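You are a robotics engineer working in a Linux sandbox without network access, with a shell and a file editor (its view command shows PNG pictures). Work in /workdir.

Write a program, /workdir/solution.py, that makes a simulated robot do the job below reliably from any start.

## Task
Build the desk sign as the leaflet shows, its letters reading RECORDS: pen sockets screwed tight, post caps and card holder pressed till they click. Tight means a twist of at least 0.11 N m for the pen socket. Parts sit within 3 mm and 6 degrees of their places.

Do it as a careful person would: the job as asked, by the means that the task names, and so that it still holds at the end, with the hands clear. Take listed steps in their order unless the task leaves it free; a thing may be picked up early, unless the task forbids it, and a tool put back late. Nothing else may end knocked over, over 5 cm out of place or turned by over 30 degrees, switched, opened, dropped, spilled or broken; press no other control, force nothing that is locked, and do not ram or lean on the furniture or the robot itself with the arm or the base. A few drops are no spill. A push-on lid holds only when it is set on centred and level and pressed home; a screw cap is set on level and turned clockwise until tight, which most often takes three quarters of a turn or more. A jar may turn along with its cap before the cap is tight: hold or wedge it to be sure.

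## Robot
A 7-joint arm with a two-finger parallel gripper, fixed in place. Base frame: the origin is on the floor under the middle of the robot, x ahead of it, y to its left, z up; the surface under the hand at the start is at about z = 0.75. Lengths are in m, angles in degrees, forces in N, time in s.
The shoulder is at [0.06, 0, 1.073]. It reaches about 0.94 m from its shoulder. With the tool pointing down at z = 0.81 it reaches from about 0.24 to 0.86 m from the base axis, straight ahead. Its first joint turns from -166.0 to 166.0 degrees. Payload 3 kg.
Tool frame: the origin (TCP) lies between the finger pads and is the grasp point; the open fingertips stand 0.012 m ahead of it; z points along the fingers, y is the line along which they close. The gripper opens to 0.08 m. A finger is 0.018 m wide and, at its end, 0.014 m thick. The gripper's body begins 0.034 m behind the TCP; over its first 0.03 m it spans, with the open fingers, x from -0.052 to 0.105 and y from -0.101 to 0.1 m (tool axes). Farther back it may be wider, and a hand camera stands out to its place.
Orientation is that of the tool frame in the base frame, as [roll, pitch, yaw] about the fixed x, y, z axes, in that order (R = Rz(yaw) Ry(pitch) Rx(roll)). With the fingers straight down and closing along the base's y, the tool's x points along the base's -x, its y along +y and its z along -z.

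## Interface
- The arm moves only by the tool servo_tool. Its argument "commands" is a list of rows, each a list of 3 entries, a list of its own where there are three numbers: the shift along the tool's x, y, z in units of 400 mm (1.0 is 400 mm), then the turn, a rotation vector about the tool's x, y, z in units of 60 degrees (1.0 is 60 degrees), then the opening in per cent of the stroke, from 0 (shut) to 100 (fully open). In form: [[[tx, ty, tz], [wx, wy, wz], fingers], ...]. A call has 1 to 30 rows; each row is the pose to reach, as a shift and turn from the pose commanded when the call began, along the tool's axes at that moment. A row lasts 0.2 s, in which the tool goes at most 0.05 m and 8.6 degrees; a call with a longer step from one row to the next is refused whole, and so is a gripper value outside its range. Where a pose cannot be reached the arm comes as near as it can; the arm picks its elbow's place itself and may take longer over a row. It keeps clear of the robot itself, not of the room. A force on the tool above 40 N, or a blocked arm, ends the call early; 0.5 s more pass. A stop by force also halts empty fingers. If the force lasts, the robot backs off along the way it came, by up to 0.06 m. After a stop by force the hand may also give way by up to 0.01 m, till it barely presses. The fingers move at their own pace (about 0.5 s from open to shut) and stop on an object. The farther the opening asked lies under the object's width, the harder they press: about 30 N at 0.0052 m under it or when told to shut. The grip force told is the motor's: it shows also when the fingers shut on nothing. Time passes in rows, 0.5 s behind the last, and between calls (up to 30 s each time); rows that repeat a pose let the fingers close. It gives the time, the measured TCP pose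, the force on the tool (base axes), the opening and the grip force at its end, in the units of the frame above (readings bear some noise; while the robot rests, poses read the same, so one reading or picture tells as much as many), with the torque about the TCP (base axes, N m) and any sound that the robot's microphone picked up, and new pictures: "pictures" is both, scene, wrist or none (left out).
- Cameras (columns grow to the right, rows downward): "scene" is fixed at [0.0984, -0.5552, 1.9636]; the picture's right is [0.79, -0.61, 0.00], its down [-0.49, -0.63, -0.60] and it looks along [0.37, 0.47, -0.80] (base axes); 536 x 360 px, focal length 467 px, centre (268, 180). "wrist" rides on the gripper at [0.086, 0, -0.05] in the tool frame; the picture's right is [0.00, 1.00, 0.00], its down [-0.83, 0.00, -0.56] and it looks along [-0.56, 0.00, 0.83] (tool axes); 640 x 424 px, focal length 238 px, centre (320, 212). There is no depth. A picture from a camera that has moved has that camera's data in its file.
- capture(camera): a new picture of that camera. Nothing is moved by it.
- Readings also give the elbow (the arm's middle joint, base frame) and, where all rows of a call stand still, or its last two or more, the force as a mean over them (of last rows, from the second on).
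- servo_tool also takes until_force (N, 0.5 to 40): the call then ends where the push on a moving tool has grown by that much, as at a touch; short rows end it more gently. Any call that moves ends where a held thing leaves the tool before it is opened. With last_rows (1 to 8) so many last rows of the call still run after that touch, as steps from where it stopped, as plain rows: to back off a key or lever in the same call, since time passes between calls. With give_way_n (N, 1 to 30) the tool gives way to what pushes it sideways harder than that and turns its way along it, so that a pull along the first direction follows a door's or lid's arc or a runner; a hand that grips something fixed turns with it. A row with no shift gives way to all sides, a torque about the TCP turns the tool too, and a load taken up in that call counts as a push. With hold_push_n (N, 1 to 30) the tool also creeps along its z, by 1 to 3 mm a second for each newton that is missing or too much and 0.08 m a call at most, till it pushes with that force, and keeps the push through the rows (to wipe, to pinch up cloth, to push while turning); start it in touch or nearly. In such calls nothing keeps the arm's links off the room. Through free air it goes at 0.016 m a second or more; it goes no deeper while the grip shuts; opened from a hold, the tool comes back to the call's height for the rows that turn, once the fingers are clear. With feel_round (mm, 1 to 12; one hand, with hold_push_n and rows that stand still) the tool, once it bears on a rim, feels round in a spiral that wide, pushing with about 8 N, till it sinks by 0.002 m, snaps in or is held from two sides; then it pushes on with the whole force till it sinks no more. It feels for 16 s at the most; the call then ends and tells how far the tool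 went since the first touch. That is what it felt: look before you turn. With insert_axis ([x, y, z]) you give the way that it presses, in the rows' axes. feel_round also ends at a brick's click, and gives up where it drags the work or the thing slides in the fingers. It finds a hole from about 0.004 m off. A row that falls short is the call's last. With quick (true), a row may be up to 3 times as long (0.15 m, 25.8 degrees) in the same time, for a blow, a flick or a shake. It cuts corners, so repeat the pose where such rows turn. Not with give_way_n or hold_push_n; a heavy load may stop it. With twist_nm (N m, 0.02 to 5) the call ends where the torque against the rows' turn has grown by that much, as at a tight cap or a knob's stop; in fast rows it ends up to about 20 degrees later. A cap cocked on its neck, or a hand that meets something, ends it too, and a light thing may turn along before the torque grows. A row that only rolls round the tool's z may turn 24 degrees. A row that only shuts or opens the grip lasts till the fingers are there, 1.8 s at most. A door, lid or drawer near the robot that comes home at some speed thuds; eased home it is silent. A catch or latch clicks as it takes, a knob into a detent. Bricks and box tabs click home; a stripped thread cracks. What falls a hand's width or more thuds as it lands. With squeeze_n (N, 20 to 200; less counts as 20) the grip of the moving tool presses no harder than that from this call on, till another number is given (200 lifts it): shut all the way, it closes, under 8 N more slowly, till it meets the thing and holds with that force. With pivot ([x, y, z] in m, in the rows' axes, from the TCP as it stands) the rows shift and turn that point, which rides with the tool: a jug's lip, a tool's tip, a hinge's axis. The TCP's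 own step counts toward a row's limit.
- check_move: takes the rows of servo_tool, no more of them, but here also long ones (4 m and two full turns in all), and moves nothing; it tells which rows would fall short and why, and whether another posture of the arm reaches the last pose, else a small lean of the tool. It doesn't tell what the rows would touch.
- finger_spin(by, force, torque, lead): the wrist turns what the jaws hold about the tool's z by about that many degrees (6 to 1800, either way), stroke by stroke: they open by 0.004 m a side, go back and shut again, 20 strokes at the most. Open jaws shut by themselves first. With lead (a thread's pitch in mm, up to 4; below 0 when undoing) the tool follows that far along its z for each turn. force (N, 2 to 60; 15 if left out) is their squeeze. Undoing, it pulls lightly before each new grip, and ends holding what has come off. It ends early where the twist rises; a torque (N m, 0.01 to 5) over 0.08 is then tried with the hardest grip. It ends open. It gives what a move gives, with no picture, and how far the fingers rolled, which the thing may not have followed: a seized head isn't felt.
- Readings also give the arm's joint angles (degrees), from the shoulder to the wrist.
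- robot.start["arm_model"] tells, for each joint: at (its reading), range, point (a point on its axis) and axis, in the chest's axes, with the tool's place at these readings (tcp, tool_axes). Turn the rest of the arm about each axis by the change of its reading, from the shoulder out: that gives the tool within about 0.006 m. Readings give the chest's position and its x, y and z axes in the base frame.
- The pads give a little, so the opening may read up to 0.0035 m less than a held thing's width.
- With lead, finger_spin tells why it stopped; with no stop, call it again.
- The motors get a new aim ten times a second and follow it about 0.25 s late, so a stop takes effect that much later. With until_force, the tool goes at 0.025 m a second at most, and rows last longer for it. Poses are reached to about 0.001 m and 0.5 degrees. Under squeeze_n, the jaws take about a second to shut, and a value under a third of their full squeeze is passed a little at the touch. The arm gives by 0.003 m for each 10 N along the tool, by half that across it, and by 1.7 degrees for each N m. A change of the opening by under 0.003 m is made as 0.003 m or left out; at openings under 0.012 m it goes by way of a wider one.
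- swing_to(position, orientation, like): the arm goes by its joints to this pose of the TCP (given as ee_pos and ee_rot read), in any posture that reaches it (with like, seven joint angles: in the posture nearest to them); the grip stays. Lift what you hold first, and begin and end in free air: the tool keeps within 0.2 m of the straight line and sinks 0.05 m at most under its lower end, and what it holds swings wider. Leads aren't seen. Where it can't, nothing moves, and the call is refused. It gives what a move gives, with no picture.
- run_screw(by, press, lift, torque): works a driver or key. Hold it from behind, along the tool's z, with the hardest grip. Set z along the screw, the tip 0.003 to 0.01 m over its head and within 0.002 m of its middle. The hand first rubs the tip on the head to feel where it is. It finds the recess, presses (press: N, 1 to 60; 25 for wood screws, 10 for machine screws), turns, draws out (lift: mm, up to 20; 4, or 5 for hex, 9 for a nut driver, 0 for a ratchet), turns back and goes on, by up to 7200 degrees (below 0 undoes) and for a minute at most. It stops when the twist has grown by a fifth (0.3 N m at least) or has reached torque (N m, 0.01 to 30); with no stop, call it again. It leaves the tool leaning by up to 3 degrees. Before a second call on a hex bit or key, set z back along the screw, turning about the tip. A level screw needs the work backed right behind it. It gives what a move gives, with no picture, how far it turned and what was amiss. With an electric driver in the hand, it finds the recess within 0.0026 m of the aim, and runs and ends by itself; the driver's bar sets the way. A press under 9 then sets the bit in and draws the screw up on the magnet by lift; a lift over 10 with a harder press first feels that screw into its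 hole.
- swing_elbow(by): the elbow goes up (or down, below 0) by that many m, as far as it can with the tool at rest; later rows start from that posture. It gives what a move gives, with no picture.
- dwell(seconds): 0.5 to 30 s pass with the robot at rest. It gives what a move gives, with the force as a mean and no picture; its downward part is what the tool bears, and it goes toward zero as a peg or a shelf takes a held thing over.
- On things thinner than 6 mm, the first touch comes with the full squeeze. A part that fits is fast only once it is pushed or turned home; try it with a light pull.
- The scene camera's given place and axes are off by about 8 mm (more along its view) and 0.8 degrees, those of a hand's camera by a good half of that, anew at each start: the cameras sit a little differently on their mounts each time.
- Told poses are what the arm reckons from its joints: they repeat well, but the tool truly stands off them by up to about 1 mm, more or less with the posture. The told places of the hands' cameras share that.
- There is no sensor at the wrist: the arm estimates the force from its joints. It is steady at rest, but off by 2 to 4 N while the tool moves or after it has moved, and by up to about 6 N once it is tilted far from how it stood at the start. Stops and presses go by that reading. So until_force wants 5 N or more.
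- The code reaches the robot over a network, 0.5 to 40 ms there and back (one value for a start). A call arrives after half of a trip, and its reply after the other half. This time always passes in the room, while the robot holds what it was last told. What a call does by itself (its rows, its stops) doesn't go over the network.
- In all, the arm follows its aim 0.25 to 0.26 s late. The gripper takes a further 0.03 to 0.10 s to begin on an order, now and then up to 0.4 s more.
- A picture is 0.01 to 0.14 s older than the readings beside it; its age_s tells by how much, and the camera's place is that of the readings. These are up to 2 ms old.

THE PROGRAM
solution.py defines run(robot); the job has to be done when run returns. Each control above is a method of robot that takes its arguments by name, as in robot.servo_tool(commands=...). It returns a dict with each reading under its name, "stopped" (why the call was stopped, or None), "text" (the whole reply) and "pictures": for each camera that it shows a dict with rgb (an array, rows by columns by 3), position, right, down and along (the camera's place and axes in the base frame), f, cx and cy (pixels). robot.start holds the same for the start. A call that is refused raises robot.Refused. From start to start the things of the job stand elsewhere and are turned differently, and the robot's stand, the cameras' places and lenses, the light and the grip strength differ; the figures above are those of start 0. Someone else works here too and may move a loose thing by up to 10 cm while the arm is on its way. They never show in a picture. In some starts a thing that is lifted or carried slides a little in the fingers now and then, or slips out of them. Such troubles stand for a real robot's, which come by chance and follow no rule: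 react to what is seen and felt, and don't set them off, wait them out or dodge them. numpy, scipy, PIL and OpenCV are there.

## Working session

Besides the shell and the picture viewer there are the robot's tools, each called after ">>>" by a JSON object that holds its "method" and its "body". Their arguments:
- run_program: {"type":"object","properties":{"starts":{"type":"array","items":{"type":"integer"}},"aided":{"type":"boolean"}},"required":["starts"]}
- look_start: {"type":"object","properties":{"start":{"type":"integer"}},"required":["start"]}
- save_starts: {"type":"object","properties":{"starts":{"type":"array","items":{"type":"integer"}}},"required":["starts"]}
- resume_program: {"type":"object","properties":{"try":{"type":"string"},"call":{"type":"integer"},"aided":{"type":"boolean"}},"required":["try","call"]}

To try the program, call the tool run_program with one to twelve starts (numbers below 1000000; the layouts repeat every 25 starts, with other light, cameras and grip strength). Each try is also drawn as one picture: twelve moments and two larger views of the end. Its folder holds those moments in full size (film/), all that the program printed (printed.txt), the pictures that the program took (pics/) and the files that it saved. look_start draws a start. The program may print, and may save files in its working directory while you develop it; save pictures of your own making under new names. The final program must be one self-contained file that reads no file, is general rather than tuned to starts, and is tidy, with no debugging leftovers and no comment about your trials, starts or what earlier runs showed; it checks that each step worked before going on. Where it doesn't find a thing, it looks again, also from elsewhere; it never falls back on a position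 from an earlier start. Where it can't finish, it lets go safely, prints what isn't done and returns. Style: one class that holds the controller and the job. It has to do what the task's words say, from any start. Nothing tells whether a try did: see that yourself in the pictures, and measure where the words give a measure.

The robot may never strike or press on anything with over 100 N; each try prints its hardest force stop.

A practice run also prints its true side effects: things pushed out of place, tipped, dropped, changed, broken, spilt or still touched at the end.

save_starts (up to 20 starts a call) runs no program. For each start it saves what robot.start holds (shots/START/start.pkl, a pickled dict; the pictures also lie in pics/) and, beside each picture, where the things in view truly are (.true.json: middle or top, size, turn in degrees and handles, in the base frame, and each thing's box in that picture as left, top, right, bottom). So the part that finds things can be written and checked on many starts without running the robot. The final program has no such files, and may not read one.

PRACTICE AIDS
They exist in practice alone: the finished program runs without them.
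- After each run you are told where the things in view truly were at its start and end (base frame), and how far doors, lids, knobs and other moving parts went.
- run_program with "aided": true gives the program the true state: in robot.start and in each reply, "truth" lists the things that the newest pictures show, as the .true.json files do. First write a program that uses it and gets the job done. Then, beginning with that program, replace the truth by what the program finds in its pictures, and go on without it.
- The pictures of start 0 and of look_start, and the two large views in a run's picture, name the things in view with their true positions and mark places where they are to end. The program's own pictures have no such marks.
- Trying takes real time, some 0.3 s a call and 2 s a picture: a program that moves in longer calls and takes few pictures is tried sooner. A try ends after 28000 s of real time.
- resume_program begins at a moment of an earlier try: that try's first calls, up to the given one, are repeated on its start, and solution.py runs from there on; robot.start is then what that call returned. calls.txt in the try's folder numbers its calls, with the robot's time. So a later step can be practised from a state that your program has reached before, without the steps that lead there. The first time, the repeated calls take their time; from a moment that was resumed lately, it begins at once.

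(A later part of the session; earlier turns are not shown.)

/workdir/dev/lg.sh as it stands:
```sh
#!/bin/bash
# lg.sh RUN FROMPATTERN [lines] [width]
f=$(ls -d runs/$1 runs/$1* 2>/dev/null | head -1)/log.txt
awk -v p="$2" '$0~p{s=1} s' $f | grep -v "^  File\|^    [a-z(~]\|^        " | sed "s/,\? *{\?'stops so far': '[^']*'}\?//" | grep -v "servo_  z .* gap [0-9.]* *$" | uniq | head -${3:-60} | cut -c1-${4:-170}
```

```bash
cd /workdir && cat src/g_take.py; OMP_NUM_THREADS=1 python dev/rv.py 027_start68 half=90 size=420 cols=3 643 650 685
```

```text
# ---------------------------------------------------------------- grips

PLAY = 6 * MM       # by how much the open fingers are at least wider than a part
REGRIP = 3.0        # what it costs to put a part down and take it anew
SLIDE = 5.0         # what it costs to slide a part or a tray to where there is more room
ASKEW = 6.0         # what a grip costs more that isn't square to the part
PAD = np.array([(x, 0, z) for x in (-7.2, -3.6, 0, 3.6, 7.2) for z in (-6, -2, 2, 6, 10)]) * MM


def grips(kind):
    """The ways to hold a part: the tool's poses in its frame (by twin and grip), widths and costs."""
    if 'grips' not in kind.cache:
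        found = []
        for face in kind.faces:
            halves = (inverse(face.frame) @ kind.twins @ face.frame)[:, 1, 1]
            flips = (0,) if halves.min() < -0.99 else (0, 180)
            for height, back, angle, flip in itertools.product(face.heights, (0, 4, 8, 12), range(0, 360, 15), flips):
                T = at(z=height) @ turn('y', angle) @ turn('z', flip) @ at(z=-back)
                x, _, z = place(T, PAD).T / MM
                touching = (np.abs(x) < face.breadth / 2) & (z > face.low) & (z < face.high)
                share, T = touching.mean() / min(face.breadth / 14, 1), face.frame @ T
                if share > 0.35:
                    lever = norm(T[:3, 3] - kind.centre) / 0.05
                    cost = face.cost + 3 * max(1 - share, 0) ** 2 + lever ** 2 + back / 100
                    found.append((T, face.width, cost, PAD[touching].mean(0)))
        T, width, cost, touch = map(np.array, zip(*found))
        free = clearance(moved_boxes(T, HAND_BODY), kind.boxes, 5 * MM) >= 5 * MM
        kind.cache['grips'] = Record(T=kind.twins[:, None] @ T[free], width=width[free], cost=cost[free], touch=touch[free])
    return kind.cache['grips']


def tilt_of(tools):
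    return np.degrees(np.arccos(np.clip(-tools[..., 2, 2], -1, 1)))


def slant_cost(tools, most_tilt=65, most_lean=0.05):
    """What it costs that the fingers don't point down and don't close level."""
    tilt, lean = tilt_of(tools), np.abs(tools[..., 2, 1])
    return np.where((tilt < most_tilt) & (lean < lean.min() + most_lean), (tilt / 45) ** 2 + 10 * lean ** 2, np.inf)


def way_out(tools):
    """The direction, as near to up as may be, in which the open fingers slide off a part."""
    return unit(UP - tools[..., 2:3, 1] * tools[..., :3, 1])


def tightness(tools, opening, world, wanted=4 * MM, least=0.5 * MM):
    """What each pose of the hand costs for want of room; where it would touch, there is no end to it."""
    cost, roomy = np.full(len(tools), np.inf), wanted + 11 * MM
    fingers = clearance(moved_boxes(tools, finger_boxes(opening)), world, wanted)
    free = np.flatnonzero(fingers > least)
    body = clearance(moved_boxes(tools[free], HAND_BODY), world, roomy)
    leaning = np.abs(tools[free, 2, 1]) > 0.05
    for back in (0.015, 0.03, 0.05):
        higher = tools[free[leaning]]
        higher[:, :3, 3] += back * way_out(higher)
        body[leaning] = np.minimum(body[leaning], clearance(moved_boxes(higher, HAND_BODY), world, roomy))
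    cost[free] = np.where(body > least + MM, 4 * (1 - fingers[free] / wanted) ** 2 + 4 * (1 - body / roomy) ** 2, np.inf)
    return cost


def steady_sides(kind):
    """The sides on which a part rests safely, with what each grip costs to take it from there and to put it there.

    To be put there it may also be let go at a lean, from which it drops flat.
    """
    if 'sides' not in kind.cache:
        kind.cache['sides'] = []
        for side in SIDES:
            size = np.ptp(corners(moved_boxes(side, kind.boxes)), axis=0)
            if min(size[:2]) > 0.13 * size[2]:
                leans = [('x', 0)] + [(axis, angle) for axis, foot in zip('yx', size) for angle in (15, -15, 30, -30)
                                      if abs(angle) < 0.55 * heading([size[2], foot])]
                poses = np.array([set_down(kind, turn(*lean) @ side, np.zeros(3)) for lean in leans])
                risks = np.array([abs(angle) / 8 for _, angle in leans])
                tools = poses[:, None, None] @ grips(kind).T
                cost = slant_cost(tools) + risks[:, None, None]
                cost[np.isfinite(cost)] += tightness(tools[np.isfinite(cost)], WIDE / 2, SURROUNDINGS[:1])
                kind.cache['sides'].append(Record(T=poses[0], poses=poses, risks=risks, take=cost[0], put=cost.min((0, 1))))
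    return kind.cache['sides']


def ways_home(kind, seating, direct):
    """For each grip, what it costs from there to the seat and the rest on the way, if one is needed.

    A rest is a side to lay the part on, with the next grip and the cost from there. All are given, too.
    """
    options = grips(kind)
    to_go, then = seating + options.cost, np.full(len(seating), None)
    for last in (False, False, False, True):
        again = [side.take + to_go for side in steady_sides(kind)]
        stops = [Record(side=side, grip=options.T.reshape(-1, 4, 4)[cost.argmin()], cost=REGRIP + cost.min())
                 for side, cost in zip(steady_sides(kind), again)]
        if last and not direct:
            to_go = np.full(len(seating), np.inf)
        for stop in stops:
            total = options.cost + stop.side.put + stop.cost
            then[total < to_go] = stop
            to_go = np.minimum(to_go, total)
    return to_go, then, stops


def lay_down(thing, side):
    """The best way to let the held thing go on a side: its cost, its pose then, and its pose at rest."""
    poses = side.poses[:, None] @ thing.kind.twins
    tools = (poses @ inverse(thing.in_hand)).reshape(-1, 4, 4)
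    cost = (tilt_of(tools) / 45) ** 2 + 30 * tools[:, 2, 1] ** 2 + np.repeat(side.risks, poses.shape[1])
    cost += np.minimum(tightness(tools, WIDE / 2, SURROUNDINGS[:1], least=-2 * MM), 50)
    lean, twin = np.unravel_index(cost.argmin(), poses.shape[:2])
    return cost.min(), poses[lean, twin], poses[0, twin]


def rough_grips(thing, count=25000):
    """Grips that are askew to a loose thing, which turns into them or is caught by its corners.

    Gives the hand's poses, the openings and the costs.
    """
    options, chance = grips(thing.kind), np.random.default_rng(0)
    tools = thing.T @ options.T
    cost = slant_cost(tools, 65, 0.4) + options.cost
    odds = np.exp(-cost.ravel() / 3)
    twin, grip = np.unravel_index(chance.choice(odds.size, count, p=odds / odds.sum()), cost.shape)
    tools = tools[twin, grip]
    pivot = tools[:, :3, 3] + np.einsum('nij,nj->ni', tools[:, :3, :3], options.touch[grip])
    lever = norm((pivot - middle(thing))[:, :2])
    skew, tilt, lean, sink = chance.uniform(-1, 1, (4, count, 1))
    skew = np.radians(skew * (50 - 0.5 * lever[:, None] / MM))
    R = (Rotation.from_rotvec(skew * UP) * Rotation.from_rotvec(0.13 * tilt * tools[:, :3, 1] + 0.1 * lean * tools[:, :3, 0]))
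    tools[:, :3, 3] = pivot + R.apply(tools[:, :3, 3] - pivot + 2 * MM * sink * tools[:, :3, 2])
    tools[:, :3, :3] = R.as_matrix() @ tools[:, :3, :3]
    skew, foot = np.abs(skew[:, 0]), (22 + 25 * np.sin(np.radians(tilt_of(tools)))) * MM
    whole = 2 * np.abs(np.einsum('nkj,nj->nk', corners(boxes_of(thing)) - tools[:, None, :3, 3], tools[:, :3, 1])).max(1)
    opening = np.minimum(whole, (options.width[grip] + foot * np.sin(skew)) / np.cos(skew)) + PLAY
    some = opening < WIDE
    return tools[some], opening[some], (cost[twin, grip] + (skew / 0.5) ** 2 * (1 + lever / (8 * MM)))[some]


def bearing_on(points, tilts):
    """Poses of the hand in which the lowest edge of the fingertips lies on one of the points."""
    tools = np.array([hand((0, 0, 0), yaw, tilt) @ at(-9 * np.sign(tilt), 0, -FINGERTIP / MM)
                      for yaw in range(0, 360, 15) for tilt in tilts])
    return np.vstack([shifted(tools, point) for point in points])


def sliding_holds(thing):
    """Poses of the hand to slide a part by: each lot with its costs, its directions and whether it rakes.

    The fingertips bear on the part's top or, across the axis of one that would roll, rake it from behind.
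    """
    boxes, axis = boxes_of(thing), thing.T[:3, 2]
    height = np.ptp(corners(boxes)[:, 2])
    lies, tilts = abs(axis[2]) < 0.5, range(-55, 56, 5) if height < 40 * MM else [0]
    spine = middle(thing) + np.outer(np.arange(-16, 17, 8) * MM if lies else [0], axis * [1, 1, 0])
    poses = bearing_on(spine + height / 2 * UP, tilts)
    if not (thing.kind.round and lies):
        ways = (thing.T @ SIDES[np.abs(thing.T[2, :3] @ SIDES[:, :3, 2].T).argmax()] @ spins(30))[:, :3, 0]
        yield poses, 0, unit(ways * [1, 1, 0]), False
        return
    yield poses, 3 * (poses[:, :3, 1] @ axis) ** 8, unit(np.outer([1, -1], axis * [1, 1, 0])), False
    for way in unit(np.cross([axis, -axis], UP)):
        poses = bearing_on(np.vstack([spine + high * height * UP - back * MM * way
                                      for high in (0, 0.22) for back in np.arange(-1, 17, 3) + height / 2 / MM]), tilts)
        poses = poses[np.abs(poses[:, :3, 1] @ axis) > 0.8]
        gaps = clearance(moved_boxes(poses, finger_boxes(0)), boxes, 4 * MM)
        poses = poses[(gaps > 1.5 * MM) & (gaps < 4 * MM)]
        yield poses, 8 * (poses[:, :3, 1] @ way) ** 2, [way], True


def squared_up(thing):
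    """A thing's pose; if it is round and lies, rolled so that two of its faces to grip stand upright."""
    if not thing.kind.round or abs(thing.T[2, 2]) > 0.97:
        return thing.T
    return thing.T @ turn('z', wrap(24 * heading(thing.T[2, :2])) / 24)


# ---------------------------------------------------------------- the leaflet's steps

def make_seat(kind, T, depth, how='insert', hosts=(), label=' ', most_tilt=32):
    """A part's pose on the plinth, how deep it goes in (mm), and the seats of the parts that take it."""
    return Record(kind=kind, T=T, depth=depth * MM, how=how, hosts=hosts, label=label, most_tilt=most_tilt)


SOCKET_SEATS = [make_seat(SOCKET, at(*stud, PLINTH_TOP), 9, 'screw', most_tilt=1) for stud in STUDS]
POST_SEATS = [make_seat(POST, at(*hole, 8, yaw), 16) for hole, yaw in zip(POST_HOLES, (0, 180))]
CARD_SEAT = make_seat(HOLDER, at(*HOLDER_SEAT, 16), 8, 'press')
SEATS = [
    *SOCKET_SEATS, *POST_SEATS, make_seat(PLATE, at(0, 58, 24), 72, hosts=POST_SEATS),
    *(make_seat(CAP, at(*hole, 88), 8, 'press', [post]) for hole, post in zip(POST_HOLES, POST_SEATS)),
    CARD_SEAT, make_seat(INKPOT, at(*INKPOT_SEAT, 16), 8), make_seat(POT, at(*POT_SEAT, 16), 8),
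    make_seat(PACK, at(*HOLDER_SEAT, 28), 22, hosts=[CARD_SEAT]),
    *(make_seat(LETTER, at(*slot, 14), 10, label=letter) for slot, letter in zip(SLOTS, WORD)),
    *(make_seat(pen, at(*stud, 38), 34, hosts=[socket], most_tilt=95)
      for pen, stud, socket in zip((RED_PEN, BLUE_PEN), STUDS, SOCKET_SEATS))]
```

View /workdir/v/a.png

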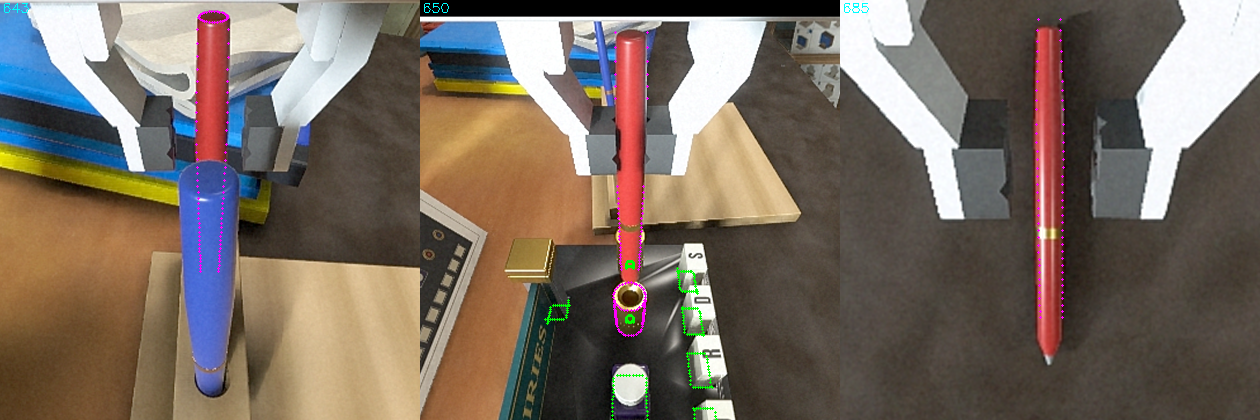

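```bash
cd /workdir && dev/lg.sh 027_start62 "^STEP" 100 210 | grep -v "misfit\|seat \[" | head -80
```

```text
STEP #49 0 pen socket  
   refit #53 pen socket 0.83 (405.8 26.6 24.9 | -90.0 0.0 -115.7) [0.4 -0.4 0.0 | -0.0 -0.0 0.5] [ 0.4 -0.3]
  SLIDE #53 tray (323.0 0.5 -0.0 | -0.0 -0.0 3.8) by [   0. -170.   -0.] tool (303.0 -0.9 26.0 | -180.0 0.0 -105.2) cost 13.4
     #57 servo_ until_for=5 z 26.2 F [-0.2, -1.5, 0.4] gap 80.0 row 19: touch 
     #58 servo_ hold_push=22 z 26.3 F [-4.3, 1.8, 22.4] gap 79.9  
     #59 servo_ hold_push=22 z 26.3 F [3.1, 0.1, 24.1] gap 79.9  
   follow #63 tray 0.51 [3.4 22.6 -0.0 | -0.0 0.0 0.3]
STEP #63 0 pen socket  
  TAKE #63 pen socket   (409.1 -120.4 24.9 | -90.0 0.0 -115.5) tool (429.9 -132.6 32.6 | 180.0 -15.0 64.5) open 54 cost 13.5 aside cpu 39
   refit #67 pen socket 0.70 (410.8 -116.6 24.9 | -90.0 0.0 -113.1) [2.1 4.7 0.0 | -0.0 0.0 2.4] [ 0.4 -0.3]
     #69 servo_ until_for=9 z 32.5 F [1.2, 0.9, 1.7] gap 59.0  
   refit #70 pen socket 0.74 (411.3 -115.3 24.9 | -90.0 0.0 -115.1) [0.1 0.5 0.0 | 0.0 0.0 -2.0] [ 0.4 -0.3]
     #78 servo_ until_for=9 z 33.2 F [1.2, 0.3, 0.2] gap 47.8  
   hold #79 0.72 [-0.0 -0.1 -0.1 | -0.1 0.0 -0.0]
     #80 servo_ until_for=9 z 24.5 F [0.9, -0.4, -0.6] gap 47.8  
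     #81 servo_ until_for=6 z 19.0 F [0.0, -0.3, 1.5] gap 47.8 row 12: touch 
   refit #84 pen socket 0.69 (-376.3 -237.1 10.9 | -90.0 -15.0 -42.0) [-0.5 1.1 -0.0 | -0.0 -0.0 3.3] [ 0.4 -0.3]
STEP #84 0 pen socket  
  TAKE #84 pen socket   (-376.3 -237.1 10.9 | -90.0 -15.0 -42.0) tool (-350.9 -208.8 21.3 | -180.0 30.0 48.0) open 28 cost 8.0 aside cpu 40
   refit #87 pen socket 0.47 (-377.8 -236.5 10.9 | -90.0 -15.0 -44.7) [-0.7 -0.2 -0.0 | -0.0 0.0 -2.7] [ 0.5 -1. ]
     #89 servo_ until_for=9 z 21.1 F [0.6, -0.9, -0.6] gap 35.8  
   refit #90 pen socket 0.73 (-374.6 -239.6 10.9 | -90.0 -15.0 -39.8) [1.7 -1.7 0.0 | 0.0 -0.0 4.8] [ 0.3 -1.4]
     #95 servo_ until_for=9 z 52.2 F [1.6, 1.0, 0.6] gap 21.8  
   hold #96 1.00 [4.0 -0.2 0.0 | 0.2 5.3 0.3]
     #97 servo_ until_for=9 z 41.6 F [2.0, 0.4, 1.1] gap 21.8  
     #98 servo_ until_for=6 z 40.3 F [1.3, 0.8, 2.5] gap 21.8 row 6: touch 
   refit #101 pen socket 0.49 (-364.4 -223.6 -0.0 | 0.0 0.0 -60.2) [-3.8 -3.7 -0.0 | -0.0 0.0 0.0] [ 1.  -2.7]
STEP #101 0 pen socket  
  TAKE #101 pen socket   (-364.4 -223.6 -0.0 | 0.0 0.0 -60.2) tool (-364.4 -223.6 32.0 | -180.0 0.0 -60.2) open 28 cost 0.2 home cpu 41
   refit #104 pen socket 0.68 (-363.8 -224.1 -0.0 | 0.0 0.0 -60.2) [0.6 -0.5 0.0 | 0.0 0.0 -0.0] [ 1.5 -3. ]
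     #106 servo_ until_for=9 z 31.7 F [1.2, -0.1, 0.7] gap 35.8  
   refit #107 pen socket 0.61 (-363.5 -224.7 -0.0 | 0.0 0.0 -60.2) [0.3 -0.6 -0.0 | 0.0 0.0 -0.0] [ 1.9 -3.4]
  OVER #109
     #112 servo_ until_for=9 z 78.5 F [1.2, 0.2, -0.3] gap 22.9  
   hold #113 0.61 [-0.1 0.0 -0.2 | 0.2 0.7 -0.0]
   follow #113 plinth 0.60 [-0.1 -0.3 0.0 | 0.0 0.0 0.0]
     #116 servo_ until_for=7 z 60.4 F [0.3, -0.1, 0.3] gap 22.9 row 8: touch 
   inserted #116 [-0.5 -0.5 4.8 | -0.1 0.1 -0.2]
     #117 finger by=1080 force=15 torque=0.16 lead=1.25 z 59.2 F [0.8, -1.1, 0.9] gap 35.8  {'fingers rolled': 950.0, 'strokes': 6}
     #118 finger by=1080 force=15 torque=0.16 lead=1.25 z 59.6 F [1.4, -1.3, -0.6] gap 35.8 the twist at the wrist rose to the torque asked for {'fingers rolled': 466.0, 'strokes': 5}
   follow #121 plinth 0.79 [-0.4 -0.8 0.0 | -0.0 0.0 -0.5]
STEP #121 1 pen socket  
   refit #124 pen socket 0.82 (339.3 136.5 10.9 | 90.0 -0.0 90.1) [0.7 0.5 0.0 | 0.0 -0.0 -0.8] [ 0.6 -0.8]
  TAKE #124 pen socket   (339.3 136.5 10.9 | 90.0 -0.0 90.1) tool (347.4 135.4 19.9 | -176.1 -40.4 13.6) open 38 cost 18.9 rough cpu 48
   refit #128 pen socket 0.11 (339.3 136.5 10.9 | 90.0 -0.0 90.1) [0.0 0.0 0.0 | 0.0 0.0 0.0] [ 0.6 -0.8]
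  FORGET #128 pen socket (339.3 136.5 10.9 | 90.0 -0.0 90.1)
PRINT the pen socket is not where it was
STEP #130 1 pen socket  
   follow #136 plinth 0.46 [0.2 -1.3 -0.0 | -0.0 -0.0 0.1]
   follow #136 tray 0.00 [0.0 0.0 0.0 | 0.0 0.0 0.0]
   follow #136 tray 0.69 [0.6 0.2 -0.0 | -0.0 -0.0 0.1]
  FOUND #136 pen socket 0.78 (372.0 209.5 10.9 | 90.0 0.0 172.1)
  SEEK #136 pen socket 1 -> 0
  FORGET #136 pen socket (378.6 257.0 10.9 | -90.0 0.0 172.1)
PRINT there is no room to take the pen socket
STEP #138 1 pen socket  
   follow #145 plinth 0.00 [0.0 0.0 0.0 | 0.0 0.0 0.0]
   follow #145 tray 0.00 [0.0 0.0 0.0 | 0.0 0.0 0.0]
  FOUND #145 pen socket 0.71 (372.8 209.6 10.9 | 90.0 0.0 171.9)
  SEEK #145 pen socket 1 -> 0
   refit #150 pen socket 0.72 (379.2 257.6 10.9 | -90.0 0.0 172.6) [-0.0 0.4 -0.0 | 0.0 -0.0 0.7] [ 0.4 -0.3]
  FORGET #150 pen socket (379.2 257.6 10.9 | -90.0 0.0 172.6)
PRINT there is no room to take the pen socket
STEP #152 1 pen socket  
   follow #160 plinth 0.00 [0.0 0.0 0.0 | 0.0 0.0 0.0]
   follow #160 tray 0.00 [0.0 0.0 0.0 | 0.0 0.0 0.0]
   follow #160 tray 0.60 [0.2 -0.8 -0.0 | -0.0 -0.0 0.0]
  FOUND #160 pen socket 0.71 (372.9 209.6 10.9 | 90.0 0.0 172.2)
  SEEK #160 pen socket 1 -> 0
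   refit #165 pen socket 0.71 (379.2 257.9 10.9 | -90.0 0.0 172.9) [0.0 0.7 -0.0 | 0.0 -0.0 0.6] [ 0.5 -0.4]
  FORGET #165 pen socket (379.2 257.9 10.9 | -90.0 0.0 172.9)
PRINT there is no room to take the pen socket
STEP #167 1 pen socket  
   follow #175 plinth 0.00 [0.0 0.0 0.0 | 0.0 0.0 0.0]
   follow #175 tray 0.00 [0.0 0.0 0.0 | 0.0 0.0 0.0]
   follow #175 tray 0.60 [0.2 0.1 -0.0 | -0.0 0.0 -0.0]
  FOUND #175 pen socket 0.74 (372.7 209.5 10.9 | 90.0 0.0 172.4)
  SEEK #175 pen socket 1 -> 0
   refit #180 pen socket 0.70 (379.0 257.4 10.9 | -90.0 0.0 173.0) [0.1 0.3 -0.0 | 0.0 -0.0 0.6] [ 0.5 -0.4]
  FORGET #180 pen socket (379.0 257.4 10.9 | -90.0 0.0 173.0)
```

```bash
cd /workdir && grep -n -B7 -A7 "force.*40\|F \[[-0-9., ]*[34][0-9]\.[0-9]\].*row" runs/027_start67/log.txt | grep -v "follow\|seat \[" | cut -c1-200 | head -60; echo ----; grep -B6 -A8 "met something" runs/027_start66/log.txt | cut -c1-170; echo ----;  grep -B6 -A10 "no clip pot" runs/027_start48/log.txt | cut -c1-170
```

```text
433-  SLIDE #698 tray (331.6 -77.0 -0.0 | -0.0 -0.0 4.5) by [-7. 91.  0.] tool (331.6 -77.0 26.0 | -180.0 0.0 -90.1) cost 5.9
434-     #702 servo_ until_for=5 z 26.5 F [-0.4, -0.1, 0.2] gap 79.6 row 19: touch 
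435-     #703 servo_ hold_push=22 z 26.3 F [-6.5, 3.7, 21.1] gap 79.6  
436-     #704 servo_ hold_push=22 z 26.6 F [-0.1, -0.2, -0.1] gap 79.6 row 5: the force on the tool passed its limit at 42 N (the readings are from after the stop) 
438-  SLIDE #707 tray (332.0 -64.9 -0.0 | -0.0 -0.0 4.0) by [-7. 79.  0.] tool (332.0 -64.9 26.0 | -180.0 0.0 -90.1) cost 5.8
439-     #711 servo_ until_for=5 z 26.6 F [0.5, 0.9, 0.0] gap 79.6 row 18: touch 
440:     #712 servo_ hold_push=22 z 26.5 F [-1.0, -0.6, 0.4] gap 79.6 row 3: the force on the tool passed its limit at 40 N (the readings are from after the stop) 
441-     #713 servo_ hold_push=22 z 26.5 F [-5.6, -0.9, 21.0] gap 79.4  
443-PRINT the sign is built
444-calls 718 cpu 116
----
   misfit 0.20
STEP #375 10 card pack  
  TAKE #375 card pack   (250.2 110.1 18.0 | 0.0 -0.0 4.5) tool (250.2 110.1 60.0 | 180.0 15.0 -175.5) open 18 cost 0.9 home cpu 69
   refit #380 card pack 1.00 (251.1 110.3 18.0 | 0.0 -0.0 4.4) [0.9 0.2 0.0 | -0.0 -0.0 -0.0] [0.6 0. ]
     #382 servo_ until_for=9 z 66.7 F [-0.1, 2.0, -2.3] gap 25.7 row 8: touch 
  FORGET #383 card pack (251.1 110.3 18.0 | 0.0 -0.0 4.4)
PRINT the fingers met something at the card pack
STEP #385 10 card pack  
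   follow #393 plinth 0.62 [0.6 -0.0 0.0 | -0.0 -0.0 -0.1]
   follow #393 tray 0.00 [0.0 0.0 0.0 | 0.0 0.0 0.0]
   follow #393 tray 0.68 [-0.1 -0.2 -0.0 | 0.0 -0.0 0.1]
  FOUND #393 card pack 0.65 (250.4 109.9 18.0 | 0.0 -0.0 4.4)
  FOUND #393 letter 0.53 (22.8 158.1 8.0 | 90.0 0.0 93.6)
  SEEK #393 card pack 1 -> 0
  TAKE #393 card pack   (250.4 109.9 18.0 | 0.0 -0.0 4.4) tool (250.4 109.9 60.0 | 180.0 -15.0 -175.6) open 18 cost 0.9 home cpu 75
----
   misfit 0.51
STEP #352 9 clip pot  
   follow #383 plinth 0.58 [0.3 0.3 -0.0 | 0.0 -0.0 -0.0]
   follow #383 tray 0.66 [0.1 0.1 -0.0 | -0.0 -0.0 0.1]
   follow #383 tray 0.57 [0.2 0.2 -0.0 | 0.0 -0.0 0.2]
  SEEK #383 clip pot 1 -> 1
PRINT no clip pot is to be seen
STEP #385 9 clip pot  
   follow #419 plinth 0.58 [-0.1 0.0 -0.0 | 0.0 -0.0 0.1]
   follow #419 tray 0.67 [0.1 0.0 -0.0 | -0.0 -0.0 -0.0]
   follow #419 tray 0.59 [0.1 -0.0 -0.0 | -0.0 -0.0 0.1]
  FOUND #419 clip pot 0.50 (404.8 -257.7 17.8 | 90.0 0.0 -179.9)
  SEEK #419 clip pot 1 -> 0
   refit #424 clip pot 0.84 (405.1 -256.6 17.8 | 90.0 0.0 -178.9) [0.1 1.1 -0.0 | -0.0 0.0 1.0] [ 0.  -0.5]
  TAKE #424 clip pot   (404.5 -222.7 17.8 | -90.0 0.0 -178.9) tool (404.9 -243.6 24.8 | -180.0 30.0 -88.9) open 42 cost 8.0 aside cpu 113
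   refit #429 clip pot 0.60 (404.5 -224.5 17.8 | -90.0 0.0 -179.7) [-0.2 -1.9 -0.0 | 0.0 0.0 -0.7] [ 0.2 -0.5]
     #431 servo_ until_for=9 z 25.2 F [2.3, -0.5, -2.2] gap 49.7  
```

```bash
cd /workdir; wc -l src/*.py; ls dev runs | head -120
```

```text
    93 src/a_geom.py
   151 src/b_shapes.py
   123 src/c_parts.py
   215 src/d_vision.py
   128 src/e_arm.py
   171 src/f_find.py
   122 src/g_read.py
   194 src/g_take.py
   226 src/h_motion.py
   231 src/i_look.py
   568 src/j_job.py
  2222 total
dev:
ba.py
base.py
build.py
c1.py
cache_things.py
cat.py
cl.py
clr.py
coarse.py
col.py
col2.py
crop.py
d2.py
d3.py
d4.py
d5.py
d6.py
d7.py
d8.py
d9.py
data.py
dims.py
ed.py
faces.py
fake.py
fin.py
handview.py
hook.py
iktest.py
lg.sh
meas.py
mont.py
o2.py
o3.py
off.py
orth.py
rv.py
savestate.py
se.py
smoke.py
stats.py
survey_job.py
t1.py
t10.py
t11.py
t12.py
t13.py
t14.py
t15.py
t16.py
t17.py
t18.py
t19.py
t2.py
t20.py
t21.py
t22.py
t23.py
t24.py
t25.py
t26.py
t27.py
t28.py
t29.py
t3.py
t4.py
t5.py
t6.py
t7.py
t8.py
t9.py
tri.py
u1.py
u2.py
u3.py
u4.py
u5.py
u6.py
u7.py
u8.py
watch.py
x1.py
x2.py
x20.py
x21.py
x3.py

runs:
003_start0
004_start0
005_start0
006_start0
006_start1
006_start10
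006_start11
006_start2
006_start3
006_start4
006_start5
006_start6
006_start7
006_start8
006_start9
007_start13
007_start14
007_start15
007_start16
007_start17
007_start18
007_start19
007_start20
007_start21
007_start22
007_start23
007_start24
008_start3
009_start3
010_start3
011_start3
```

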